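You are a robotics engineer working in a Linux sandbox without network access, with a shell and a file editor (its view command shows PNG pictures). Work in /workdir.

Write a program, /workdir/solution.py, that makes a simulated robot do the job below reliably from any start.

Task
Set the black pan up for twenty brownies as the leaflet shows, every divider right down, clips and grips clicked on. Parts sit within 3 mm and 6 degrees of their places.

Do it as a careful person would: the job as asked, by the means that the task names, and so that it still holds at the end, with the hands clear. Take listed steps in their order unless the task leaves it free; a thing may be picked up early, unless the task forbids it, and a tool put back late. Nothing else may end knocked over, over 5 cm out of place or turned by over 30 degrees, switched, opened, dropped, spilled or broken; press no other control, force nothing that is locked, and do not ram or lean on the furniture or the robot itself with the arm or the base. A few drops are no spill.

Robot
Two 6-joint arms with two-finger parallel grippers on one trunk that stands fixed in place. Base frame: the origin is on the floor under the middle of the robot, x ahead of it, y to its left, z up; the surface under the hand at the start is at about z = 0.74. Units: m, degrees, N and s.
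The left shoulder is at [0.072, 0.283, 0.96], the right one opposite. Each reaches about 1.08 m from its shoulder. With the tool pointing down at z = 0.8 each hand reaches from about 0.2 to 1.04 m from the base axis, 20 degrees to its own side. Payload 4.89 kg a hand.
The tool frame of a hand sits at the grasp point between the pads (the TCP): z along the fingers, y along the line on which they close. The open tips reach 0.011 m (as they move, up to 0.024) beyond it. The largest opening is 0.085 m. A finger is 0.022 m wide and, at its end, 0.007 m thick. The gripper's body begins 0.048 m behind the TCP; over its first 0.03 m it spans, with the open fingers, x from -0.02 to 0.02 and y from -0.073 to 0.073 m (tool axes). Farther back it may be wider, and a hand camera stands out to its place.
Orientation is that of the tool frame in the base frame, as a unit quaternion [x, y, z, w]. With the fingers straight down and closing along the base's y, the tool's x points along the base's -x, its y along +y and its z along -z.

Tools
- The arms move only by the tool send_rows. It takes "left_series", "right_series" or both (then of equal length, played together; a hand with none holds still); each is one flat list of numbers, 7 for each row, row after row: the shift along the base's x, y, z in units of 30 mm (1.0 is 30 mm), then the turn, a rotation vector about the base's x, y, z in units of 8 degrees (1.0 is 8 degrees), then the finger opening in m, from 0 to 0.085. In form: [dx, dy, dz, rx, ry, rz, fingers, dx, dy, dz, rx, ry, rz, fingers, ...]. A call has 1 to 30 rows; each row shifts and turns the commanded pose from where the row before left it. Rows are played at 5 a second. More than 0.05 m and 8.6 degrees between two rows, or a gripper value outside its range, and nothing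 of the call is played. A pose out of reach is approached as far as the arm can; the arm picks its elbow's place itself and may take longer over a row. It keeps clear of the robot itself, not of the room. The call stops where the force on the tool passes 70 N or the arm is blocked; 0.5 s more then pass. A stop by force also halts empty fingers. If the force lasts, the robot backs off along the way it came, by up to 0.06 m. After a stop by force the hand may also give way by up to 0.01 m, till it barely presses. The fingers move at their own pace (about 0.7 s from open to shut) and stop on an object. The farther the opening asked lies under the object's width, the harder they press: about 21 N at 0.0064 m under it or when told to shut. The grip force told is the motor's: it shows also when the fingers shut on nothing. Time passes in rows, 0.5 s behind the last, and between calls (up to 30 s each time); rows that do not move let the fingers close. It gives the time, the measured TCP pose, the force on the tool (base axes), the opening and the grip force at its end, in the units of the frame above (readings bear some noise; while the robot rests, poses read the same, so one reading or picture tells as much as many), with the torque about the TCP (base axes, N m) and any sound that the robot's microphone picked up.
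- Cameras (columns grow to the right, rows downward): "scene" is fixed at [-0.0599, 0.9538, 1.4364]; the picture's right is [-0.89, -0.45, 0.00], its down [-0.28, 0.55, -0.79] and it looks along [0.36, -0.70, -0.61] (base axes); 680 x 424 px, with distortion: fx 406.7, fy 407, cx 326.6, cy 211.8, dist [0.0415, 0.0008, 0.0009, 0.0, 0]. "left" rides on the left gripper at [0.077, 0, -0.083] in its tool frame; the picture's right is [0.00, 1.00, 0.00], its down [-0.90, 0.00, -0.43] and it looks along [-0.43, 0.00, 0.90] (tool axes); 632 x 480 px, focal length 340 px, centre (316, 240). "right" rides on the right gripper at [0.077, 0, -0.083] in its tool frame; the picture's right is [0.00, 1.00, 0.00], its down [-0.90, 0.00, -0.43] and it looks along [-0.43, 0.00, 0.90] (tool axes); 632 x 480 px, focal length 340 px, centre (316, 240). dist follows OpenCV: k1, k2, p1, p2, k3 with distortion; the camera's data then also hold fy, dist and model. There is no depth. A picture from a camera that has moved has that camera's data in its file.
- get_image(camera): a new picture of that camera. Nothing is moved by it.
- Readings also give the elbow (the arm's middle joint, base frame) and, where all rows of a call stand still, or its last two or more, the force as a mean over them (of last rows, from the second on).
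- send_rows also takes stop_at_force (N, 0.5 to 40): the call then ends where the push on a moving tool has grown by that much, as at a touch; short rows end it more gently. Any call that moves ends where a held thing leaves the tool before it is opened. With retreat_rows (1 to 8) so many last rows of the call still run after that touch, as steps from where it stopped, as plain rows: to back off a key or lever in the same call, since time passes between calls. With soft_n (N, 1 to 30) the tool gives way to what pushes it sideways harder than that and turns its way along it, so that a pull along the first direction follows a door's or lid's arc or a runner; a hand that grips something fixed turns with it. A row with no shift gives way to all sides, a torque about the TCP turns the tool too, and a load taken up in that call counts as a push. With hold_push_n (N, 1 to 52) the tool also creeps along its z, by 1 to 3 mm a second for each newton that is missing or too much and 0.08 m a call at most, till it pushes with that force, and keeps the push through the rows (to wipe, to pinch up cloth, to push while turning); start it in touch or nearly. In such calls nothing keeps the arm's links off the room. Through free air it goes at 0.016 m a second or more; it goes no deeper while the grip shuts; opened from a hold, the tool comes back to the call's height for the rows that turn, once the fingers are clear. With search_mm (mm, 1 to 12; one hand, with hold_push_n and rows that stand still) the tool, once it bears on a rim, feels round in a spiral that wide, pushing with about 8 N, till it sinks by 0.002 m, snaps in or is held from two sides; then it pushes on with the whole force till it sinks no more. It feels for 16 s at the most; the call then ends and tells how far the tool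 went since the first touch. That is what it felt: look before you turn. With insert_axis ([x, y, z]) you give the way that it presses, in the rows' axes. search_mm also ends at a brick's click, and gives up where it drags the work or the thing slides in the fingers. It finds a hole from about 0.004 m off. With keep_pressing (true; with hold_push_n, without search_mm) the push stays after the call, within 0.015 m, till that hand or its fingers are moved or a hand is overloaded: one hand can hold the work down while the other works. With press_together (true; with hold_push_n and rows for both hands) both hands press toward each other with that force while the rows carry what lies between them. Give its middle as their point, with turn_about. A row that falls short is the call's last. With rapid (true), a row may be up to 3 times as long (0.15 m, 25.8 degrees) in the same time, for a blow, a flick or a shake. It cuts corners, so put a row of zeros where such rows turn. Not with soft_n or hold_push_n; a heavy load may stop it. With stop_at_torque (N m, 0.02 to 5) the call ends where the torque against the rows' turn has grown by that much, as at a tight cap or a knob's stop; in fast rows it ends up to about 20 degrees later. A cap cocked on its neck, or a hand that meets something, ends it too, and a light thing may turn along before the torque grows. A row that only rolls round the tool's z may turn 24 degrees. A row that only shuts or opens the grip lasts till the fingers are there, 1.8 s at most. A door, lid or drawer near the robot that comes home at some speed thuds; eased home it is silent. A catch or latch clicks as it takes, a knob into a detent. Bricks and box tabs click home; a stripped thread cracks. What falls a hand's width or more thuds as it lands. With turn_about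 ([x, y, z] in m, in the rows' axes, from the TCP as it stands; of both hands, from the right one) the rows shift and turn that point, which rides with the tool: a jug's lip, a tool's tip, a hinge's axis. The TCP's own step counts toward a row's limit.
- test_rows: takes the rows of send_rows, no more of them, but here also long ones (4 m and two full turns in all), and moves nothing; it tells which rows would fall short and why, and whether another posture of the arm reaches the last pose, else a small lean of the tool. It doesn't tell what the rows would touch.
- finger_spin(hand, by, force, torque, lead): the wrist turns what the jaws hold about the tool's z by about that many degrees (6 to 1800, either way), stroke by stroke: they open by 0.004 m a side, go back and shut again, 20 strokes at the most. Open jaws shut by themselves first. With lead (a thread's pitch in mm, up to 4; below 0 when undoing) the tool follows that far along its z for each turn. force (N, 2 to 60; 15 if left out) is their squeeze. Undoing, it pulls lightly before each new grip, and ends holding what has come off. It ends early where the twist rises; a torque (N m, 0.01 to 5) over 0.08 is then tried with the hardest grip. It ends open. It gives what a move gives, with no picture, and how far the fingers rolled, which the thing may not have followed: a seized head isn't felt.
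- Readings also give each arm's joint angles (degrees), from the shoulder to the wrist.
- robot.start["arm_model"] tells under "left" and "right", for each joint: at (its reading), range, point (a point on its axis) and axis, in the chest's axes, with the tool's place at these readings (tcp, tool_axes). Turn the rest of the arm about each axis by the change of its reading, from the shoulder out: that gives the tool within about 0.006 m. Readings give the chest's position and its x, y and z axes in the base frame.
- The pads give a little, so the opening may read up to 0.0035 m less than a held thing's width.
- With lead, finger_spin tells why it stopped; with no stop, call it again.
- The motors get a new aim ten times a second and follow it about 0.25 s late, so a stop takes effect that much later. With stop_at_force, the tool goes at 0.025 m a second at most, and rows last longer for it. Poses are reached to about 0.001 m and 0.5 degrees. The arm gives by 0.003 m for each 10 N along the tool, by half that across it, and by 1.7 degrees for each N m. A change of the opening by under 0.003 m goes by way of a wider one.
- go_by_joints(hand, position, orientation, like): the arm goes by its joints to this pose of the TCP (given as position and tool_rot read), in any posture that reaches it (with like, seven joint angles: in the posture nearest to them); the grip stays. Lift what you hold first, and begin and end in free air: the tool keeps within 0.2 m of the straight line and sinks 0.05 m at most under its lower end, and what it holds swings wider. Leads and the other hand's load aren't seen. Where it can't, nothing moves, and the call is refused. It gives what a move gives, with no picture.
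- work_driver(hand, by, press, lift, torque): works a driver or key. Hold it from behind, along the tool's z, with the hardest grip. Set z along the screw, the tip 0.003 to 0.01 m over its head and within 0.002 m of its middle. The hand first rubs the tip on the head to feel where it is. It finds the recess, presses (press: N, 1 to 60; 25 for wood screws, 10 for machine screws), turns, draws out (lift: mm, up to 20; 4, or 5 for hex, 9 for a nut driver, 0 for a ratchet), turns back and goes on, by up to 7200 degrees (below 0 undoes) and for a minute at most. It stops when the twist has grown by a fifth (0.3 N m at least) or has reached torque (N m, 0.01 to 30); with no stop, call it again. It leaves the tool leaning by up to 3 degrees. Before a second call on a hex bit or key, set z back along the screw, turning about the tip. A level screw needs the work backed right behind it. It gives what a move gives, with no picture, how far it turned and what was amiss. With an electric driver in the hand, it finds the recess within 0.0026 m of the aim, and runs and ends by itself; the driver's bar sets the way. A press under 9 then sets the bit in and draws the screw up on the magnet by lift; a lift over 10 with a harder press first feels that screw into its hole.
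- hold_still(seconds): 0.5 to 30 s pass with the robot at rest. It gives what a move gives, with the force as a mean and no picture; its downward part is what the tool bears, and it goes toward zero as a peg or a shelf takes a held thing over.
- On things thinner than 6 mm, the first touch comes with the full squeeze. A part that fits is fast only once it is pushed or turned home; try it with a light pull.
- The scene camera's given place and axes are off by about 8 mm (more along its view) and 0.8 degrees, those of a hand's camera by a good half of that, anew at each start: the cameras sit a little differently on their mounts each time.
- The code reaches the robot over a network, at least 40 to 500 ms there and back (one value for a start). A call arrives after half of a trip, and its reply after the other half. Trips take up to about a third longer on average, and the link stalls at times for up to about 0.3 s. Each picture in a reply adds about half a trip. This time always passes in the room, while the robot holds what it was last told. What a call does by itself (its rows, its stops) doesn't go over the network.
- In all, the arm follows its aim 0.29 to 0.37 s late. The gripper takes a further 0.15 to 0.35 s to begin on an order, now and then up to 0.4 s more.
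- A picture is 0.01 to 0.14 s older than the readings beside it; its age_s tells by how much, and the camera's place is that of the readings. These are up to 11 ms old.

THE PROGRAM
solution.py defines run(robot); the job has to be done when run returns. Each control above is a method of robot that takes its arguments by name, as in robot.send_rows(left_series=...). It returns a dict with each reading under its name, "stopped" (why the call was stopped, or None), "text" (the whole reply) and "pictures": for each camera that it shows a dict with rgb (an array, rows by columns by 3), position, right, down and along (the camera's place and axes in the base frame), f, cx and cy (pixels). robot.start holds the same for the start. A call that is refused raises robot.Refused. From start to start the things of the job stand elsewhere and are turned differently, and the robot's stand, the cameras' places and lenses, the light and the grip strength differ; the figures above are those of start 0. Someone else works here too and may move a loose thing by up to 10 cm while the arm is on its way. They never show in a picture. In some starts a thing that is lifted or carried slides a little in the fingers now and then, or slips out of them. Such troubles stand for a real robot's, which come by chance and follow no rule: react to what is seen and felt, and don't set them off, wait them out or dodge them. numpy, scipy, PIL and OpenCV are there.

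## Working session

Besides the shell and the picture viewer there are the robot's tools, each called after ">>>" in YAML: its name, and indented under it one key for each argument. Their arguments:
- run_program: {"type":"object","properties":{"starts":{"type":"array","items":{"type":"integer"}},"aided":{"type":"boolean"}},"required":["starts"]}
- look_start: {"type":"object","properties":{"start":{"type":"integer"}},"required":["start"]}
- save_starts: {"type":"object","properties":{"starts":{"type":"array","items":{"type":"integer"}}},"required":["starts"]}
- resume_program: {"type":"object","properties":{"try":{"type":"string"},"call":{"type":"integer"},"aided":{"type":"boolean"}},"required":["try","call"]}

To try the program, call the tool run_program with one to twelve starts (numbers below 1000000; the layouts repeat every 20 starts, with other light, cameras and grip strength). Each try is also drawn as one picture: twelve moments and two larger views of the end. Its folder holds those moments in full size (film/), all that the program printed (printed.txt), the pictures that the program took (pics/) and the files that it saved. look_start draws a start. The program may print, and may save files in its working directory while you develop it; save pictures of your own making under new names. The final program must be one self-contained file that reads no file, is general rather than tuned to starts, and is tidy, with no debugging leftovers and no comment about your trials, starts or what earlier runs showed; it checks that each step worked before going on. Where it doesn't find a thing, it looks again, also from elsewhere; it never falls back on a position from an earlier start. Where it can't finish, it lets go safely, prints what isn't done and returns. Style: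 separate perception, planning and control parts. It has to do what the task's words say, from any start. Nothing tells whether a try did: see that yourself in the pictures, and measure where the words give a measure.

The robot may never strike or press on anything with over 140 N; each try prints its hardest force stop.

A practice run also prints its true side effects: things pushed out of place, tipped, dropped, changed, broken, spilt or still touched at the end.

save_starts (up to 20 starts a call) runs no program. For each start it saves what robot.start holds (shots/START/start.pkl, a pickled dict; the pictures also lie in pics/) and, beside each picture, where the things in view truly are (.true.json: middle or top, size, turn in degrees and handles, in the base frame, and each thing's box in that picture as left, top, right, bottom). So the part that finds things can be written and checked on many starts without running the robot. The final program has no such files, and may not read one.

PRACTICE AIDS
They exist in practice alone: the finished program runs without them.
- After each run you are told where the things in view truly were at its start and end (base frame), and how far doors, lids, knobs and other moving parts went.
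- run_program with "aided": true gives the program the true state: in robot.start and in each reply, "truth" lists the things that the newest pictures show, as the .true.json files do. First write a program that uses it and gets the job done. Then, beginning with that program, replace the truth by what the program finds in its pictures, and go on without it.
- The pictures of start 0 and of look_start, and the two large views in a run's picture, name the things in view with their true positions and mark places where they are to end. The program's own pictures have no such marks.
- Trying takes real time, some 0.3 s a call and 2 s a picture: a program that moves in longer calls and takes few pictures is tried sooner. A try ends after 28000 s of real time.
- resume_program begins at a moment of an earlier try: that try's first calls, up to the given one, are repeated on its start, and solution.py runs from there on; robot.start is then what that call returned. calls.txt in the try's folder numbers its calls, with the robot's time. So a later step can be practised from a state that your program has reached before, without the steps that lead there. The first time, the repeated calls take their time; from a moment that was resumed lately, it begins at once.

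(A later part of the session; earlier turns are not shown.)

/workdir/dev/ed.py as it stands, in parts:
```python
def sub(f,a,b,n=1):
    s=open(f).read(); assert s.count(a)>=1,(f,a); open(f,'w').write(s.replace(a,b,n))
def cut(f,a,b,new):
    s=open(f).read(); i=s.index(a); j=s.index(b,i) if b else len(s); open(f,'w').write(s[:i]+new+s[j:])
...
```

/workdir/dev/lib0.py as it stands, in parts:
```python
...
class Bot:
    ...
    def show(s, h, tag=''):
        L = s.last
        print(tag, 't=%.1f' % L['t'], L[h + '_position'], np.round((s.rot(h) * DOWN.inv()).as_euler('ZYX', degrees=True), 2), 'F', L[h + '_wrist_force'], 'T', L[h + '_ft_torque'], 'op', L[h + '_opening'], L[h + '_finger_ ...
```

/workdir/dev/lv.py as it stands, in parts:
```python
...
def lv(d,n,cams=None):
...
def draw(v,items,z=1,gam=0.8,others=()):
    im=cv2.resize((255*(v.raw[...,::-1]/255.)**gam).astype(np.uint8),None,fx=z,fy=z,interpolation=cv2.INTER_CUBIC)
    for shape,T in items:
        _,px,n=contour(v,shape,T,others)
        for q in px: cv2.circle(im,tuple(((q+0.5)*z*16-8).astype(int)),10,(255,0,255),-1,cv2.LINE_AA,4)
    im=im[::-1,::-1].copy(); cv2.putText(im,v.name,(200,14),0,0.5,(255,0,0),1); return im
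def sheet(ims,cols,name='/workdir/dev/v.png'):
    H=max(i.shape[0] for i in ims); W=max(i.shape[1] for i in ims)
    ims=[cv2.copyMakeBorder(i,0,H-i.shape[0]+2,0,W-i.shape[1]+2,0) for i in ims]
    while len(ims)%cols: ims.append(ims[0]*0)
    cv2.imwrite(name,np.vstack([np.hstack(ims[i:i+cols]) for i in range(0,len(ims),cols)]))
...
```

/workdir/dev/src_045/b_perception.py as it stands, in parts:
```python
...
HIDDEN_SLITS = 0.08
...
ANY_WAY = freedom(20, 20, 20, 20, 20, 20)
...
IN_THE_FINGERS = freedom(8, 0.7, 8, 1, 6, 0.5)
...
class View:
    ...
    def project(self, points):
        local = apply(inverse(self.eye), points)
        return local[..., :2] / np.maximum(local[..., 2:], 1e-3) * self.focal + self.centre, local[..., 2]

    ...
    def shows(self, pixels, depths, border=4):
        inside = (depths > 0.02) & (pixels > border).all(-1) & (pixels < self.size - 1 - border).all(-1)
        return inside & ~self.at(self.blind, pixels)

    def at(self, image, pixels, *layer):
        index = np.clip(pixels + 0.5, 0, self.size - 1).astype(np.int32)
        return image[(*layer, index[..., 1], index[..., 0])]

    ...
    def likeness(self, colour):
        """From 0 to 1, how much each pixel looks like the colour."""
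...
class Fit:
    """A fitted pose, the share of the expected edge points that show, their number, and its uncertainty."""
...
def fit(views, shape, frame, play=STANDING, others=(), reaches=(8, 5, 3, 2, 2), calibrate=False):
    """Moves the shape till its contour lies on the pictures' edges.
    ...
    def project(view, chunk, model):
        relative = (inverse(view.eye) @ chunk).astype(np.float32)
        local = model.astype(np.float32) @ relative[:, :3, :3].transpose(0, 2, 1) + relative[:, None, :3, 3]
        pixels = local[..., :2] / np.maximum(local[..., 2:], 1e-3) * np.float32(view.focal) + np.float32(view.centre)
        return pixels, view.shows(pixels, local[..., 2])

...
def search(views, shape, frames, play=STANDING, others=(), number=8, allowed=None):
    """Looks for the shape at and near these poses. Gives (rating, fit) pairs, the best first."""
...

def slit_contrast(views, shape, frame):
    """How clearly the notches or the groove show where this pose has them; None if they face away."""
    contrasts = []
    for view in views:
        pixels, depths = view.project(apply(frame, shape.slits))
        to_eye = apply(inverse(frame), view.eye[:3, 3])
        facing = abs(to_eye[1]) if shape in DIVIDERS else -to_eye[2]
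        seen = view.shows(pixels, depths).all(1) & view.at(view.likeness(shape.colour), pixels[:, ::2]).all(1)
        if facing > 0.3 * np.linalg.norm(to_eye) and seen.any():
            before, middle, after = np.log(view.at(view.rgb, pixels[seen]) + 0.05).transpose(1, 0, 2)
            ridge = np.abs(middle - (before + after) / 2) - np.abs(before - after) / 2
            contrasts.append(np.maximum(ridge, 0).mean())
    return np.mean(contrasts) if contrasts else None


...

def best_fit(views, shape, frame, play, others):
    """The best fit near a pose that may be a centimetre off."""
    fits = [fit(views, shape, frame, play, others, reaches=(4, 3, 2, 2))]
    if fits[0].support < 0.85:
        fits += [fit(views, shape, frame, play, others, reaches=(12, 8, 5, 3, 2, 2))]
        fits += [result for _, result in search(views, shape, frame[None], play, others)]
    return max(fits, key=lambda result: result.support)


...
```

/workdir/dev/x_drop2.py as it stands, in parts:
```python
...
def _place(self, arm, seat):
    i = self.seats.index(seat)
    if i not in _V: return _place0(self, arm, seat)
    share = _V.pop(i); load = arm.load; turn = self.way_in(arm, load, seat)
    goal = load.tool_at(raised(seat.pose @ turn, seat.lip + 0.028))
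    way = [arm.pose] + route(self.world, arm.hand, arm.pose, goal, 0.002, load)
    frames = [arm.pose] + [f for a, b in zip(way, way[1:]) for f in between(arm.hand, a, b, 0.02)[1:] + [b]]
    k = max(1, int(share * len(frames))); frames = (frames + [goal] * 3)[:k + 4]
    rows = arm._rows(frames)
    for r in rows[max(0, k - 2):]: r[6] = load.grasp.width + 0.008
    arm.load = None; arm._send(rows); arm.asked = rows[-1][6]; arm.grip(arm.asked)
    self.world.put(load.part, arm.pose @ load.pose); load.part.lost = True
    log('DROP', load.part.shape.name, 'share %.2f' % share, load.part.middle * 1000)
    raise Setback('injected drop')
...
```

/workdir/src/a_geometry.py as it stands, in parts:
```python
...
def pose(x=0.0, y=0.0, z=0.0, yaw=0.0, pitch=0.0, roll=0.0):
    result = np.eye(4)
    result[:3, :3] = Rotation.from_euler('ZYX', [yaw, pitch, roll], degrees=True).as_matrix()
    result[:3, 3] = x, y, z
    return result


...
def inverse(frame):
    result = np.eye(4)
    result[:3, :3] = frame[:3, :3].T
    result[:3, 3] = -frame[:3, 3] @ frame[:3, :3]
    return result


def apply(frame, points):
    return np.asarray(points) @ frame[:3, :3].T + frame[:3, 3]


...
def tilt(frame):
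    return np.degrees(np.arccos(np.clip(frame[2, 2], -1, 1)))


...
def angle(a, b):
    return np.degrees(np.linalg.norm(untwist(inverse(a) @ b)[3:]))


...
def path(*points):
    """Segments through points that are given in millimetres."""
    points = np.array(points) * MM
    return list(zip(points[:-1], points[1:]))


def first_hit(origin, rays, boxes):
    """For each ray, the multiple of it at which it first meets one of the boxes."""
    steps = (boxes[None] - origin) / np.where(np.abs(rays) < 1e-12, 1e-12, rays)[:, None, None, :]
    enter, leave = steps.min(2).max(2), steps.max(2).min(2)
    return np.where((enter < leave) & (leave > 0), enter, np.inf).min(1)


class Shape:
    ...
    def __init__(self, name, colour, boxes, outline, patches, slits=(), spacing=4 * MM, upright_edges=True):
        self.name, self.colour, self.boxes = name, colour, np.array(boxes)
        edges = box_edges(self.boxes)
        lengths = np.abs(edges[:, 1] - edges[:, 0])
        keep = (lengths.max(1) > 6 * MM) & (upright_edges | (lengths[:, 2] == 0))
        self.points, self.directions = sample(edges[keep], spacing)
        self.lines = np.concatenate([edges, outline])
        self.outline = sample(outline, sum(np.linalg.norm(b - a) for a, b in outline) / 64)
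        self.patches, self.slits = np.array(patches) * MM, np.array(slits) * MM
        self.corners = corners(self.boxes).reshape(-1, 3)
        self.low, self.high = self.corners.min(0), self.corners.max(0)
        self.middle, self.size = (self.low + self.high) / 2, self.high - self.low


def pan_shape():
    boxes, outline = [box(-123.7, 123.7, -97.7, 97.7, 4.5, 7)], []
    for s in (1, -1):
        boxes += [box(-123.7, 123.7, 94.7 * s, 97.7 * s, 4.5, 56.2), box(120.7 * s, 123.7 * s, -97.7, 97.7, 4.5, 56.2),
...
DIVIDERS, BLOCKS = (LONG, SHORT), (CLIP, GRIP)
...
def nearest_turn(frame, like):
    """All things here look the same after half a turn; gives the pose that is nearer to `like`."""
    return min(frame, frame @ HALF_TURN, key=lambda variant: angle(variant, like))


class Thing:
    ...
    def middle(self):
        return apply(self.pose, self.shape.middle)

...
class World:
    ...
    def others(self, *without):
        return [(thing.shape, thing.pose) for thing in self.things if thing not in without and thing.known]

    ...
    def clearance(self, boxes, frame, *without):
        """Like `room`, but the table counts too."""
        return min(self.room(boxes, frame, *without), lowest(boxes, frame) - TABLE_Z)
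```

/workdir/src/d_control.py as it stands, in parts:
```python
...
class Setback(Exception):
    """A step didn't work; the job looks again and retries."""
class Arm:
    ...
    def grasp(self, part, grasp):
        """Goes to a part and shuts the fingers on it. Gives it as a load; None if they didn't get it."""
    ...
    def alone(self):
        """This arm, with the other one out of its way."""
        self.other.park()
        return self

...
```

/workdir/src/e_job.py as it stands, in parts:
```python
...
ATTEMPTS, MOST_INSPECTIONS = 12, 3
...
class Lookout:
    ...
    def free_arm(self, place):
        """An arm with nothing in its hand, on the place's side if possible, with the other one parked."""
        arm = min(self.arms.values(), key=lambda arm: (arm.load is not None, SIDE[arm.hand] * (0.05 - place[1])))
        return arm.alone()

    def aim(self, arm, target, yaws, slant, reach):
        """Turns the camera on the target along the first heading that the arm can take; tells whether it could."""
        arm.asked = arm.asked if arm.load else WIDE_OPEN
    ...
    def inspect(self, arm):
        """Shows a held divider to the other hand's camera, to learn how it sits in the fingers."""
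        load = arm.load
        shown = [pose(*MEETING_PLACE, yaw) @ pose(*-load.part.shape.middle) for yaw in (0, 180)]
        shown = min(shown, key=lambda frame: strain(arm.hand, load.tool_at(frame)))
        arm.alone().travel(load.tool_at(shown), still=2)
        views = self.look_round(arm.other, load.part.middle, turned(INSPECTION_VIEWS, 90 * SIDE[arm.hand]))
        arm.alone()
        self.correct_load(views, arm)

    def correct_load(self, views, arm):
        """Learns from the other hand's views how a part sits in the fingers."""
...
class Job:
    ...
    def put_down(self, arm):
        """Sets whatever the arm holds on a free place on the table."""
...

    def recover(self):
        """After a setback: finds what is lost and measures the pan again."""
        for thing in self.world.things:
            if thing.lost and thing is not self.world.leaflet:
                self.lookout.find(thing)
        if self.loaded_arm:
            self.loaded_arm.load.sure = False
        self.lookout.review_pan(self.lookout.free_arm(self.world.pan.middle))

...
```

```bash
cd /workdir; cat > dev/bench_way.py <<'E'
exec(open('/workdir/dev/lv.py').read())
import re
def events():
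    out=[]
    for f in sorted(glob.glob('/workdir/runs/*/log.txt')):
        d=os.path.dirname(f)
        if int(os.path.basename(d)[:3])<20: continue
        L=open(f).read().split('\n'); pics=[]
        for i,l in enumerate(L):
            m=re.search(r' pic (\d+) ',l)
            if m: pics.append(int(m.group(1)))
            m=re.search(r'spot (long|short) divider True .*pics \[([\d, ]+)\] index (\d+) \((0\.\d+)',l)
            if m and float(m.group(4))<0.3:
                ps=[int(x) for x in m.group(2).split(',')]
                t=re.search(r'tilt ([\d.]+)/(\d+)',l)
                if os.path.exists('%s/%03d.pkl'%(d,ps[-1]+1)): out.append(('spot',d,ps,int(m.group(3)),t and int(t.group(2))))
            m=re.search(r' inspect .*tilt ([\d.]+)/(\d+)',l)
            if m and len(pics)>1 and ' pic ' in L[i-1] and ' pic ' in L[i-2]: out.append(('insp',d,pics[-2:],None,int(m.group(2))))
    return out
def load(ev):
    kind,d,ps,idx,tt=ev
    views=[lv(d,n) for n in ps]
    if kind=='spot':
        w=lv(d,ps[-1]+1).world; th=w.things[idx]
        for t,t0 in zip(w.things,views[0].world.things):
            if t0.lost and t is not th: t.lost=True
        fr=th.pose
    else:
        w=views[-1].world
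        th=max((t for t in w.things if t.shape in DIVIDERS and t.pose is not None and not t.lost),key=lambda t:t.middle[2])
        if th.middle[2]<0.9: return None
        fr=best_fit(views,th.shape,th.pose,IN_THE_FINGERS,w.others(th)).pose
    flip=fr@pose(*th.shape.middle,roll=180)@pose(*-th.shape.middle)
    sure=tt is not None and abs(tt-90)>12
    if sure and abs(tilt(flip)-tt)<abs(tilt(fr)-tt): fr,flip=flip,fr
    return views,w,th,fr,flip,sure
E
cat > dev/t30.py <<'E'
exec(open('/workdir/dev/bench_way.py').read())
E_=events(); print(len(E_)); data=[]
for ev in E_:
    try: r=load(ev)
    except Exception as e: print('skip',ev,e); continue
    if r is None: continue
    views,w,th,fr,flip,sure=r
    if ev[0]=='spot':
        fs=[fit(views,th.shape,f,ANY_WAY,w.others(th),reaches=(4,3,2,2)) for f in (fr,flip)]
    else: fs=[Fit(f,1,1,None) for f in (fr,flip)]
    data.append((ev,[(f.pose,f.support) for f in fs],sure))
    c=[slit_contrast(views,th.shape,f.pose) for f in fs]
    c=[0.08 if x is None else x for x in c]
    m=c[0]-c[1]+0.5*(fs[0].support-fs[1].support)
    print(ev[0],ev[1][-12:],ev[2][0],th.shape.name[:5],'tilt %3.0f'%tilt(fr),sure,'c %.3f %.3f sup %.2f %.2f margin %.3f'%(*c,fs[0].support,fs[1].support,m),'<<<' if m<0.02 else '',flush=True)
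pickle.dump(data,open('/workdir/dev/way.pkl','wb'))
E
time python3 dev/t30.py > dev/t30.txt 2>&1; wc -l dev/t30.txt; grep -c skip dev/t30.txt; grep "<<<" dev/t30.txt
```

```text
292 dev/t30.txt
0
spot s/022_start3 19 long  tilt  89 False c 0.002 0.002 sup 0.33 0.35 margin -0.009 <<<
spot s/022_start3 25 long  tilt  91 False c 0.001 0.001 sup 0.50 0.49 margin 0.007 <<<
spot s/022_start3 33 short tilt  90 False c 0.080 0.361 sup 0.06 0.08 margin -0.287 <<<
spot s/022_start3 39 short tilt  89 False c 0.080 0.080 sup 0.00 0.00 margin 0.000 <<<
spot s/022_start3 41 short tilt  89 False c 0.006 0.003 sup 0.56 0.55 margin 0.006 <<<
spot s/022_start3 43 short tilt  90 False c 0.001 0.001 sup 0.47 0.47 margin -0.000 <<<
spot s/023_start3 19 long  tilt  90 False c 0.001 0.002 sup 0.33 0.34 margin -0.005 <<<
spot s/023_start3 26 long  tilt  89 False c 0.002 0.001 sup 0.56 0.57 margin -0.005 <<<
spot s/023_start3 28 long  tilt  89 False c 0.001 0.001 sup 0.52 0.53 margin -0.005 <<<
spot s/023_start3 30 long  tilt  89 False c 0.001 0.069 sup 0.04 0.08 margin -0.087 <<<
spot s/023_start3 32 long  tilt  90 False c 0.001 0.001 sup 0.32 0.39 margin -0.038 <<<
spot s/027_start7 28 long  tilt  10 True c 0.014 0.007 sup 0.80 0.80 margin 0.007 <<<
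spot /037_start50 63 long  tilt   2 True c 0.002 0.002 sup 0.69 0.66 margin 0.015 <<<
spot /037_start51 44 long  tilt  10 True c 0.002 0.003 sup 0.79 0.77 margin 0.006 <<<
spot /037_start52 35 long  tilt   2 True c 0.026 0.021 sup 0.90 0.89 margin 0.011 <<<
spot 051_start601 93 short tilt   1 True c 0.020 0.077 sup 0.93 0.89 margin -0.036 <<<
spot 051_start602 58 short tilt   1 True c 0.000 0.144 sup 0.76 0.71 margin -0.119 <<<
spot 051_start605 32 long  tilt   5 True c 0.315 0.333 sup 0.88 0.85 margin -0.005 <<<
spot 051_start606 78 short tilt   2 True c 0.080 0.079 sup 0.71 0.68 margin 0.016 <<<
spot 051_start610 69 short tilt   9 True c 0.080 0.070 sup 0.81 0.81 margin 0.012 <<<
real	1m53.322s
user	1m50.703s
sys	0m0.840s
```

```bash
cd /workdir; grep "^insp" dev/t30.txt | awk '{print $NF, $0}' | sort -n | head -12; echo; grep "^insp" dev/t30.txt | awk '{print $10}' | sort -n | tail -5;  grep -c "^insp" dev/t30.txt; echo; grep "^spot" dev/t30.txt | grep True | awk '{print $6}' | sort -n | tr '\n' ' '; echo; grep "^spot" dev/t30.txt | grep -v "022_\|023_" | awk '{print $15, $0}' | sort -n | head -40 | cut -d' ' -f2-
```

```text
0.298 insp /037_start53 39 long  tilt   0 True c 0.301 0.003 sup 1.00 1.00 margin 0.298 
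0.311 insp 051_start600 38 long  tilt   1 True c 0.314 0.004 sup 1.00 1.00 margin 0.311 
0.337 insp 051_start608 50 long  tilt   1 True c 0.341 0.005 sup 1.00 1.00 margin 0.337 
0.345 insp 051_start609 59 long  tilt   0 True c 0.347 0.003 sup 1.00 1.00 margin 0.345 
0.364 insp /038_start57 43 long  tilt   0 True c 0.366 0.002 sup 1.00 1.00 margin 0.364 
0.382 insp /038_start53 39 long  tilt   3 True c 0.384 0.002 sup 1.00 1.00 margin 0.382 
0.385 insp 051_start604 33 long  tilt   1 True c 0.390 0.005 sup 1.00 1.00 margin 0.385 
0.390 insp 051_start609 47 long  tilt   5 True c 0.397 0.007 sup 1.00 1.00 margin 0.390 
0.410 insp 051_start607 38 long  tilt   1 True c 0.413 0.003 sup 1.00 1.00 margin 0.410 
0.414 insp s/021_start9 43 long  tilt   0 True c 0.418 0.004 sup 1.00 1.00 margin 0.414 
0.422 insp 051_start601 100 short tilt 179 True c 0.430 0.008 sup 1.00 1.00 margin 0.422 
0.428 insp 051_start609 25 long  tilt   0 True c 0.432 0.004 sup 1.00 1.00 margin 0.428 

0.016
0.016
0.017
0.017
0.018
115

0 0 0 0 0 0 0 0 0 0 0 0 0 0 0 1 1 1 1 1 1 1 1 1 1 1 1 1 2 2 2 2 2 2 2 2 2 2 2 2 2 2 2 2 2 2 3 3 3 4 5 5 5 7 7 7 7 8 8 9 9 9 10 10 10 10 11 13 13 16 16 18 23 23 24 40 58 58 59 59 59 60 60 62 62 73 75 77 107 110 180 180 
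spot 051_start602 58 short tilt   1 True c 0.000 0.144 sup 0.76 0.71 margin -0.119 <<<
spot 051_start601 93 short tilt   1 True c 0.020 0.077 sup 0.93 0.89 margin -0.036 <<<
spot 051_start605 32 long  tilt   5 True c 0.315 0.333 sup 0.88 0.85 margin -0.005 <<<
spot /037_start51 44 long  tilt  10 True c 0.002 0.003 sup 0.79 0.77 margin 0.006 <<<
spot s/027_start7 28 long  tilt  10 True c 0.014 0.007 sup 0.80 0.80 margin 0.007 <<<
spot /037_start52 35 long  tilt   2 True c 0.026 0.021 sup 0.90 0.89 margin 0.011 <<<
spot 051_start610 69 short tilt   9 True c 0.080 0.070 sup 0.81 0.81 margin 0.012 <<<
spot /037_start50 63 long  tilt   2 True c 0.002 0.002 sup 0.69 0.66 margin 0.015 <<<
spot 051_start606 78 short tilt   2 True c 0.080 0.079 sup 0.71 0.68 margin 0.016 <<<
spot s/021_start7 28 long  tilt  10 True c 0.033 0.012 sup 0.80 0.79 margin 0.028 
spot s/021_start9 74 short tilt   3 True c 0.080 0.066 sup 0.68 0.65 margin 0.030 
spot 051_start604 78 short tilt   1 True c 0.080 0.063 sup 0.75 0.71 margin 0.039 
spot s/021_start9 81 short tilt   4 True c 0.080 0.051 sup 0.60 0.58 margin 0.042 
spot s/027_start1 85 short tilt   2 True c 0.082 0.023 sup 0.84 0.77 margin 0.093 
spot 051_start609 65 short tilt   3 True c 0.080 0.000 sup 0.68 0.64 margin 0.101 
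spot 051_start601 103 short tilt 180 True c 0.567 0.435 sup 0.90 0.91 margin 0.128 
spot 051_start608 56 short tilt   7 True c 0.192 0.060 sup 0.85 0.84 margin 0.139 
spot 051_start602 68 short tilt 180 True c 0.427 0.262 sup 0.84 0.87 margin 0.151 
spot 051_start600 31 long  tilt  40 True c 0.148 0.006 sup 0.83 0.81 margin 0.154 
spot 051_start605 19 long  tilt   2 True c 0.202 0.060 sup 0.89 0.86 margin 0.158 
spot 051_start607 87 short tilt   7 True c 0.241 0.097 sup 0.85 0.80 margin 0.170 
spot s/027_start9 53 short tilt   0 True c 0.222 0.047 sup 0.71 0.66 margin 0.203 
spot s/021_start9 61 short tilt   0 True c 0.244 0.035 sup 0.75 0.69 margin 0.237 
spot 051_start605 105 short tilt   1 True c 0.253 0.050 sup 0.84 0.77 margin 0.238 
spot s/027_start9 28 long  tilt   8 True c 0.293 0.065 sup 0.85 0.81 margin 0.244 
spot 051_start605 45 long  tilt   2 True c 0.252 0.025 sup 0.92 0.88 margin 0.246 
spot s/027_start1 54 long  tilt   7 True c 0.235 0.013 sup 0.87 0.82 margin 0.246 
spot 051_start605 76 short tilt   2 True c 0.239 0.035 sup 0.88 0.79 margin 0.251 
spot /037_start50 78 long  tilt   9 True c 0.252 0.013 sup 0.94 0.92 margin 0.253 
spot 051_start600 141 short tilt   2 True c 0.253 0.020 sup 0.73 0.69 margin 0.253 
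spot 051_start602 45 long  tilt   1 True c 0.256 0.025 sup 0.92 0.88 margin 0.255 
spot 051_start604 91 short tilt  88 False c 0.237 0.002 sup 0.62 0.58 margin 0.256 
spot 051_start603 61 short tilt  16 True c 0.239 0.011 sup 0.97 0.90 margin 0.261 
spot 051_start604 27 long  tilt  90 False c 0.210 0.001 sup 0.95 0.81 margin 0.279 
spot 051_start608 43 long  tilt  24 True c 0.241 0.012 sup 0.94 0.84 margin 0.280 
spot 051_start611 32 long  tilt  23 True c 0.286 0.020 sup 0.94 0.90 margin 0.289 
spot 051_start601 55 short tilt   5 True c 0.316 0.037 sup 0.79 0.76 margin 0.291 
spot 051_start603 26 long  tilt   1 True c 0.306 0.019 sup 0.90 0.89 margin 0.292 
spot 051_start605 115 short tilt   1 True c 0.298 0.050 sup 0.87 0.78 margin 0.292 
spot 051_start600 100 short tilt  89 False c 0.298 0.006 sup 0.60 0.60 margin 0.294 
```

```bash
cd /workdir; python3 - <<'E'
exec(open('/workdir/dev/ed.py').read())
cut(p,"def slit_contrast(","def best_fit(",'''def slit_contrast(views, shape, frame, others=()):
    """How clearly the notches or the groove show where this pose has them; a middling value if they are hidden."""
    contrasts, points = [], apply(frame, shape.slits)
    for view in views:
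        pixels, depths = view.project(points)
        eye = view.eye[:3, 3]
        to_eye = apply(inverse(frame), eye)
        facing = abs(to_eye[1]) if shape in DIVIDERS else -to_eye[2]
        seen = view.shows(pixels, depths).all(1) & view.at(view.likeness(shape.colour), pixels[:, ::2]).all(1)
        for other, where in others:
            seen &= first_hit(apply(inverse(where), eye), (points[:, 1] - eye) @ where[:3, :3], other.boxes) > 0.99
        if facing > 0.3 * np.linalg.norm(to_eye) and seen.any():
            before, middle, after = np.log(view.at(view.rgb, pixels[seen]) + 0.05).transpose(1, 0, 2)
            ridge = np.abs(middle - (before + after) / 2) - np.abs(before - after) / 2
            contrasts += list(np.maximum(ridge, 0).mean(1))
    return (sum(contrasts) + 3 * HIDDEN_SLITS) / (len(contrasts) + 3)


def right_way_round(views, world, thing, frame):
    """Of the fits that fill about the same space, the one that rests best and has its slits where they show.

    A divider that still stands on an edge has most likely not turned over.
    """
    shape, others, candidates = thing.shape, world.others(thing), []
    for roll in (0, 180) if shape in DIVIDERS else (0, 90, 180, 270):
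        result = fit(views, shape, shape.rolled(frame, roll), ANY_WAY, others, reaches=(4, 3, 2, 2))
        if shape in DIVIDERS:
            doubt = -0.05 * result.pose[2, 2]
        else:
            doubt = abs(world.clearance(shape.boxes, result.pose, thing)) / 0.025
        candidates.append((slit_contrast(views, shape, result.pose, others) + 0.5 * result.support - doubt, result))
    return max(candidates, key=lambda pair: pair[0])[1]


def upside_down(views, shape, frame):
    return slit_contrast(views, shape, shape.rolled(frame, 180)) > slit_contrast(views, shape, frame) + HIDDEN_SLITS


''')
sub(g,'''        self.middle, self.size = (self.low + self.high) / 2, self.high - self.low
''','''        self.middle, self.size = (self.low + self.high) / 2, self.high - self.low

    def rolled(self, frame, roll):
        """The pose after a roll about the shape's length, through its middle."""
        return frame @ pose(*self.middle, roll=roll) @ pose(*-self.middle)
''')
E
cat dev/ed.py; grep -n "def best_fit" src/b_perception.py
cat > dev/t31.py <<'E'
exec(open('/workdir/dev/bench_way.py').read())
data=pickle.load(open('/workdir/dev/way.pkl','rb')); out=[]
for ev,fs,sure in data:
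    if '022_' in ev[1] or '023_' in ev[1]: continue
    views=[lv(ev[1],n) for n in ev[2]]
    if ev[0]=='spot':
        w=lv(ev[1],ev[2][-1]+1).world; th=w.things[ev[3]]
        for t,t0 in zip(w.things,views[0].world.things):
            if t0.lost and t is not th: t.lost=True
    else:
        w=views[-1].world; th=max((t for t in w.things if t.shape in DIVIDERS and t.pose is not None and not t.lost),key=lambda t:t.middle[2])
    c=[slit_contrast(views,th.shape,f,w.others(th) if ev[0]=='spot' else ()) for f,_ in fs]
    m=c[0]-c[1]+0.5*(fs[0][1]-fs[1][1])
    out.append((m,'%s %s %d %s tilt %3.0f %s c %.3f %.3f sup %.2f %.2f margin %.3f'%(ev[0],ev[1][-12:],ev[2][0],th.shape.name[:5],tilt(fs[0][0]),sure,*c,fs[0][1],fs[1][1],m)))
out.sort(); print('\n'.join([o for _,o in out if o[0]=='s'][:28]+[o for _,o in out if o[0]=='i'][:4]))
E
time python3 dev/t31.py
```

```text
def sub(f,a,b,n=1):
    s=open(f).read(); assert s.count(a)>=1,(f,a); open(f,'w').write(s.replace(a,b,n))
def cut(f,a,b,new):
    s=open(f).read(); i=s.index(a); j=s.index(b,i) if b else len(s); open(f,'w').write(s[:i]+new+s[j:])
g,p,c,d,e=['/workdir/src/%s.py'%n for n in ('a_geometry','b_perception','c_planning','d_control','e_job')]
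419:def best_fit(views, shape, frame, play, others):
spot /038_start57 49 short tilt   0 True c 0.080 0.152 sup 0.91 0.89 margin -0.064
spot 051_start602 58 short tilt   1 True c 0.060 0.117 sup 0.76 0.71 margin -0.032
spot 051_start600 112 short tilt   1 True c 0.080 0.111 sup 0.78 0.78 margin -0.032
spot 051_start611 78 short tilt   1 True c 0.080 0.119 sup 0.93 0.91 margin -0.031
spot 051_start601 93 short tilt   1 True c 0.050 0.078 sup 0.93 0.89 margin -0.008
spot 051_start606 78 short tilt   2 True c 0.080 0.093 sup 0.71 0.68 margin 0.002
spot /037_start51 44 long  tilt  10 True c 0.022 0.022 sup 0.79 0.77 margin 0.007
spot s/027_start1 75 short tilt   0 True c 0.080 0.076 sup 0.95 0.94 margin 0.007
spot s/027_start7 28 long  tilt  10 True c 0.021 0.013 sup 0.80 0.80 margin 0.009
spot s/021_start9 74 short tilt   3 True c 0.080 0.087 sup 0.68 0.65 margin 0.009
spot /037_start52 35 long  tilt   2 True c 0.037 0.029 sup 0.90 0.89 margin 0.014
spot /037_start50 63 long  tilt   2 True c 0.012 0.011 sup 0.69 0.66 margin 0.015
spot 051_start610 69 short tilt   9 True c 0.080 0.066 sup 0.81 0.81 margin 0.015
spot s/021_start9 81 short tilt   4 True c 0.080 0.065 sup 0.60 0.58 margin 0.027
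spot 051_start604 78 short tilt   1 True c 0.080 0.072 sup 0.75 0.71 margin 0.031
spot s/021_start7 28 long  tilt  10 True c 0.038 0.015 sup 0.80 0.79 margin 0.031
spot 051_start609 65 short tilt   3 True c 0.080 0.060 sup 0.68 0.64 margin 0.041
spot 051_start607 87 short tilt   7 True c 0.139 0.089 sup 0.85 0.80 margin 0.075
spot 051_start608 56 short tilt   7 True c 0.144 0.076 sup 0.85 0.84 margin 0.076
spot s/027_start1 85 short tilt   2 True c 0.081 0.037 sup 0.84 0.77 margin 0.077
spot s/021_start2 72 short tilt   4 True c 0.083 0.050 sup 0.83 0.72 margin 0.085
spot 051_start608 81 short tilt   8 True c 0.095 0.035 sup 0.85 0.80 margin 0.089
spot 051_start605 152 short tilt   2 True c 0.120 0.027 sup 0.90 0.83 margin 0.123
spot s/021_start9 61 short tilt   0 True c 0.139 0.038 sup 0.75 0.69 margin 0.129
spot 051_start605 134 short tilt   1 True c 0.126 0.026 sup 0.77 0.69 margin 0.138
spot 051_start600 31 long  tilt  40 True c 0.143 0.012 sup 0.83 0.81 margin 0.144
spot 051_start605 19 long  tilt   2 True c 0.192 0.062 sup 0.89 0.86 margin 0.146
spot 051_start605 86 short tilt   1 True c 0.161 0.042 sup 0.81 0.74 margin 0.153
insp /037_start53 39 long  tilt   0 True c 0.257 0.013 sup 1.00 1.00 margin 0.243
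insp 051_start600 38 long  tilt   1 True c 0.271 0.014 sup 1.00 1.00 margin 0.257
insp 051_start609 59 long  tilt   0 True c 0.288 0.016 sup 1.00 1.00 margin 0.272
insp 051_start608 50 long  tilt   1 True c 0.289 0.016 sup 1.00 1.00 margin 0.273
real	0m18.287s
user	0m17.994s
sys	0m0.472s
```

```bash
cd /workdir; python3 - <<'E'
exec(open('/workdir/dev/ed.py').read())
sub(p,"doubt = -0.05 * result.pose[2, 2]","doubt = -0.06 * result.pose[2, 2]")
sub(e,'''        """Shows a held divider to the other hand's camera, to learn how it sits in the fingers."""
''','''        """Shows a held divider to the other hand's camera, to learn how it sits; tells whether its top is up."""
''')
sub(e,'''        arm.alone()
        self.correct_load(views, arm)
''','''        arm.alone()
        self.correct_load(views, arm)
        return not upside_down(views, load.part.shape, load.part.pose)
''')
cut(e,"        load = arm.load\n        if load.part.shape in DIVIDERS and load.grasp.fit_for_work and load.inspections","    def recover(",'''        load = arm.load
        load.inspections += 1
        well_held = load.part.shape in DIVIDERS and load.grasp.fit_for_work and load.inspections <= MOST_INSPECTIONS
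        if not (well_held and self.lookout.inspect(arm)):
            self.put_down(arm)
            raise Setback(f'the {load.part.shape.name} has to be taken afresh')

''')
E
cat > dev/t32.py <<'E'
exec(open('/workdir/dev/lv.py').read())
import re
for f in sorted(glob.glob('/workdir/runs/*/log.txt')):
    d=os.path.dirname(f)
    if int(os.path.basename(d)[:3])<24: continue
    for l in open(f):
        m=re.search(r'spot (rim clip|handle grip) True .*pics \[([\d, ]+)\] index (\d+) \((0\.\d+), True',l)
        if m and float(m.group(4))<0.3:
            ps=[int(x) for x in m.group(2).split(',')]
            if not os.path.exists('%s/%03d.pkl'%(d,ps[-1]+1)): continue
            views=[lv(d,n) for n in ps]; w=lv(d,ps[-1]+1).world; th=w.things[int(m.group(3))]
            for t,t0 in zip(w.things,views[0].world.things):
                if t0.lost and t is not th: t.lost=True
            r=right_way_round(views,w,th,th.pose); t=re.search(r'tilt ([\d.]+)/(\d+)',l)
            a=angle(nearest_turn(r.pose,th.pose),th.pose)
            print(d[-12:],ps[0],m.group(1),t and t.group(0),'new tilt %.0f diff %.0f'%(tilt(r.pose),a),'<<<' if a>20 else '')
E
python3 dev/t32.py > dev/t32.txt; wc -l dev/t32.txt; grep "<<<" dev/t32.txt; grep -n "spot short divider False" runs/051*/log.txt | cut -c1-220 | awk -F: '{print $1,$3,$4}' | grep "(0.12" | head -40
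```

```text
43 dev/t32.txt
runs/051_start600/log.txt  694.4   spot short divider False 0.59/830 0.59/827 err [ 40.   94.6 116.1] yaw 12.2 tilt 0.1/91 9s pics [56, 57, 58, 59, 60] index 8 (0.12, True) [434.  -71.4 877.1] 
runs/051_start600/log.txt  749.9   spot short divider False 0.59/945 0.59/944 err [1.5 0.3 9.7] yaw -2.0 tilt 74.9/91 10s pics [63, 64, 65, 66, 67, 68] index 8 (0.12, True) [ 395.5 -165.7  770.7] 
runs/051_start600/log.txt  820.5   spot short divider False 0.59/926 0.59/924 err [-10.5  34.3  16.6] yaw -0.6 tilt 6.6/0 14s pics [72, 73, 74, 75, 76, 77] index 8 (0.12, True) [ 362.5 -178.7  784.6] 
runs/051_start600/log.txt  864.2   spot short divider False 0.59/938 0.59/938 err [-10.5  34.3  16.6] yaw -0.6 tilt 6.6/0 11s pics [78, 79, 80, 81, 82, 83] index 8 (0.12, True) [ 362.5 -178.7  784.6] 
runs/051_start600/log.txt  922.4   spot short divider False 0.55/966 0.54/997 err [ 4.2  2.4 20. ] yaw -2.7 tilt 76.6/91 11s pics [86, 87, 88, 89, 90, 91] index 8 (0.12, True) [ 398.2 -163.6  781. ] 
runs/051_start600/log.txt  989.2   spot short divider False 0.58/738 0.57/794 err [ 2.9  9.  51.4] yaw -1.8 tilt 20.4/0 9s pics [95, 96, 97, 98, 99] index 8 (0.12, True) [ 375.9 -204.   819.4] 
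runs/051_start603/log.txt  717.9   spot short divider False 0.55/1053 0.55/1041 err [ 12.6  65.8 114.8] yaw 13.6 tilt 0.1/90 11s pics [74, 75, 76, 77, 78, 79] index 8 (0.12, True) [ 395.6 -129.2  877.8] 
runs/051_start603/log.txt  773.8   spot short divider False 0.59/1009 0.58/1025 err [ 5.4  8.3 34.5] yaw -2.4 tilt 96.5/90 11s pics [82, 83, 84, 85, 86, 87] index 8 (0.12, True) [ 388.4 -186.7  797.5] 
runs/051_start603/log.txt  840.1   spot short divider False 0.58/1036 0.58/1072 err [-0.2 -0.9 -4.4] yaw 0.5 tilt 95.4/90 9s pics [91, 92, 93, 94, 95, 96] index 8 (0.12, True) [ 382.8 -195.9  758.6] 
runs/051_start603/log.txt  882.0   spot short divider False 0.57/1034 0.56/1026 err [-0.2 -0.9 -4.4] yaw 0.5 tilt 95.4/90 28s pics [97, 98, 99, 100, 101, 102] index 8 (0.12, True) [ 382.8 -195.9  758.6] 
runs/051_start603/log.txt  937.3   spot short divider False 0.57/1105 0.57/1088 err [ 8.3 11.9 44.8] yaw -3.2 tilt 98.4/90 10s pics [105, 106, 107, 108, 109, 110] index 8 (0.12, True) [ 391.3 -183.1  807.8] 
runs/051_start603/log.txt 1000.2   spot short divider False 0.57/904 0.57/900 err [ 8.3 11.9 44.8] yaw -3.2 tilt 98.4/90 8s pics [114, 115, 116, 117, 118] index 8 (0.12, True) [ 391.3 -183.1  807.8] 
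runs/051_start603/log.txt 1051.8   spot short divider False 0.55/1066 0.55/1070 err [ 8.5 11.1 45.6] yaw -3.6 tilt 96.3/90 8s pics [121, 122, 123, 124, 125, 126] index 8 (0.12, True) [ 391.5 -183.9  808.6] 
runs/051_start603/log.txt 1116.8   spot short divider False 0.59/1086 0.57/1061 err [-0.6 -1.  -4.3] yaw 0.3 tilt 96.0/90 14s pics [130, 131, 132, 133, 134, 135] index 8 (0.12, True) [ 382.4 -196.   758.7] 
runs/051_start603/log.txt 1158.1   spot short divider False 0.60/1060 0.60/1071 err [-0.6 -1.  -4.3] yaw 0.3 tilt 96.0/90 11s pics [136, 137, 138, 139, 140, 141] index 8 (0.12, True) [ 382.4 -196.   758.7] 
runs/051_start603/log.txt 1239.6   spot short divider False 0.57/1087 0.57/1096 err [-2.7  0.5 -1.1] yaw 0.9 tilt 94.2/90 9s pics [147, 148, 149, 150, 151, 152] index 8 (0.12, True) [ 380.3 -194.5  761.9] 
runs/051_start603/log.txt 1282.5   spot short divider False 0.59/921 0.59/916 err [-2.7  0.5 -1.1] yaw 0.9 tilt 94.2/90 7s pics [153, 154, 155, 156, 157] index 8 (0.12, True) [ 380.3 -194.5  761.9] 
runs/051_start603/log.txt 1330.0   spot short divider False 0.56/931 0.56/910 err [ 8.8 11.3 46.2] yaw -3.6 tilt 97.7/90 7s pics [160, 161, 162, 163, 164] index 8 (0.12, True) [ 391.8 -183.7  809.2] 
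runs/051_start603/log.txt 1388.5   spot short divider False 0.57/871 0.57/890 err [-2.3  0.6 -0.6] yaw 0.9 tilt 96.0/90 7s pics [168, 169, 170, 171, 172] index 8 (0.12, True) [ 380.7 -194.4  762.4] 
runs/051_start603/log.txt 1426.5   spot short divider False 0.59/1057 0.58/1095 err [-2.3  0.6 -0.6] yaw 0.9 tilt 96.0/90 9s pics [173, 174, 175, 176, 177, 178] index 8 (0.12, True) [ 380.7 -194.4  762.4] 
runs/051_start609/log.txt  846.7   spot short divider False 0.53/1036 0.52/1047 err [ 11.8  81.8 122.7] yaw -36.1 tilt 1.9/0 9s pics [72, 73, 74, 75, 76, 77] index 6 (0.12, True) [ 473.8 -131.2  890.7] 
runs/051_start609/log.txt  901.5   spot short divider False 0.58/840 0.58/841 err [-4.5  6.9 34.8] yaw 0.5 tilt 89.3/90 10s pics [80, 81, 82, 83, 84] index 6 (0.12, True) [ 507.5 -190.1  797.8] 
runs/051_start609/log.txt  967.0   spot short divider False 0.55/1036 0.54/1023 err [-4.5  6.9 34.8] yaw 0.5 tilt 89.3/90 19s pics [88, 89, 90, 91, 92, 93] index 6 (0.12, True) [ 507.5 -190.1  797.8] 
runs/051_start609/log.txt 1023.5   spot short divider False 0.58/1001 0.57/988 err [-2.1 16.2 37.1] yaw -1.1 tilt 157.3/0 11s pics [96, 97, 98, 99, 100, 101] index 6 (0.12, True) [ 459.9 -196.8  805.1] 
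runs/051_start609/log.txt 1091.6   spot short divider False 0.57/991 0.57/989 err [0.4 0.7 8.9] yaw 0.4 tilt 89.8/90 14s pics [105, 106, 107, 108, 109, 110] index 6 (0.12, True) [ 512.4 -196.3  771.9] 
runs/051_start609/log.txt 1139.4   spot short divider False 0.53/1009 0.53/1021 err [0.4 0.7 8.9] yaw 0.4 tilt 89.8/90 17s pics [111, 112, 113, 114, 115, 116] index 6 (0.12, True) [ 512.4 -196.3  771.9] 
runs/051_start609/log.txt 1195.9   spot short divider False 0.53/1055 0.52/1005 err [-4.   6.6 33.6] yaw 0.6 tilt 90.8/90 8s pics [119, 120, 121, 122, 123, 124] index 6 (0.12, True) [ 508.  -190.4  796.6] 
runs/051_start609/log.txt 1264.7   spot short divider False 0.56/852 0.54/853 err [-4.   6.6 33.6] yaw 0.6 tilt 90.8/90 12s pics [128, 129, 130, 131, 132] index 6 (0.12, True) [ 508.  -190.4  796.6] 
runs/051_start609/log.txt 1318.9   spot short divider False 0.51/1019 0.50/1025 err [-4.1  7.7 35. ] yaw 0.5 tilt 89.8/90 9s pics [135, 136, 137, 138, 139, 140] index 6 (0.12, True) [ 507.9 -189.3  798. ] 
runs/051_start609/log.txt 1386.9   spot short divider False 0.55/1035 0.55/987 err [ -7.  -27.5  58.5] yaw 7.4 tilt 78.5/90 9s pics [144, 145, 146, 147, 148, 149] index 6 (0.12, True) [ 505.  -224.5  821.5] 
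runs/051_start609/log.txt 1429.7   spot short divider False 0.55/1030 0.55/1015 err [ -7.  -27.5  58.5] yaw 7.4 tilt 78.5/90 9s pics [150, 151, 152, 153, 154, 155] index 6 (0.12, True) [ 505.  -224.5  821.5] 
runs/051_start609/log.txt 1491.4   spot short divider False 0.54/997 0.53/1001 err [-2.6  3.7 19.6] yaw 1.0 tilt 89.3/90 9s pics [158, 159, 160, 161, 162, 163] index 6 (0.12, True) [ 509.4 -193.3  782.6] 
runs/051_start609/log.txt 1558.0   spot short divider False 0.54/1066 0.54/1059 err [-2.6  3.7 19.6] yaw 1.0 tilt 89.3/90 9s pics [167, 168, 169, 170, 171, 172] index 6 (0.12, True) [ 509.4 -193.3  782.6] 
runs/051_start609/log.txt 1615.0   spot short divider False 0.52/1099 0.52/1099 err [-2.4  0.2  4.3] yaw -1.6 tilt 92.8/90 9s pics [175, 176, 177, 178, 179, 180] index 6 (0.12, True) [ 509.6 -196.8  767.3] 
runs/051_start609/log.txt 1683.7   spot short divider False 0.53/1044 0.53/1037 err [0.4 0.9 9.7] yaw 0.4 tilt 88.1/90 9s pics [184, 185, 186, 187, 188, 189] index 6 (0.12, True) [ 512.4 -196.1  772.7] 
runs/051_start609/log.txt 1728.6   spot short divider False 0.54/876 0.53/877 err [0.4 0.9 9.7] yaw 0.4 tilt 88.1/90 8s pics [190, 191, 192, 193, 194] index 6 (0.12, True) [ 512.4 -196.1  772.7] 
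runs/051_start609/log.txt 1781.9   spot short divider False 0.55/1012 0.54/1032 err [-3.7  6.2 32.4] yaw 0.5 tilt 89.9/90 8s pics [197, 198, 199, 200, 201, 202] index 6 (0.12, True) [ 508.3 -190.8  795.4] 
runs/051_start609/log.txt 1851.7   spot short divider False 0.55/1005 0.55/998 err [ 0.2  1.  11.8] yaw 0.6 tilt 88.9/90 8s pics [206, 207, 208, 209, 210, 211] index 6 (0.12, True) [ 512.2 -196.   774.8] 
runs/051_start609/log.txt 1897.5   spot short divider False 0.55/997 0.55/998 err [ 0.2  1.  11.8] yaw 0.6 tilt 88.9/90 8s pics [212, 213, 214, 215, 216, 217] index 6 (0.12, True) [ 512.2 -196.   774.8] 
runs/051_start609/log.txt 1952.8   spot short divider False 0.54/1042 0.53/1019 err [-3.   4.7 25.8] yaw 0.6 tilt 89.3/90 8s pics [220, 221, 222, 223, 224, 225] index 6 (0.12, True) [ 509.  -192.3  788.8] 
```

```bash
cd /workdir; cat > dev/t33.py <<'E'
exec(open('/workdir/dev/lv.py').read())
ims=[]
for d,n in (('051_start600',58),('051_start603',76),('051_start609',74)):
    v=lv(d,n); r,g,b=np.moveaxis(v.rgb,2,0)
    ex=(g-b)/(g+b+0.1)
    f=lambda a:cv2.cvtColor(np.clip(a*255,0,255).astype(np.uint8),cv2.COLOR_GRAY2BGR)[::-1,::-1]
    ims+=[draw(v,[]),f(ex/0.3),f(ex/0.8)]
sheet(ims,3)
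E
python3 dev/t33.py
```

```text
(no output)
```

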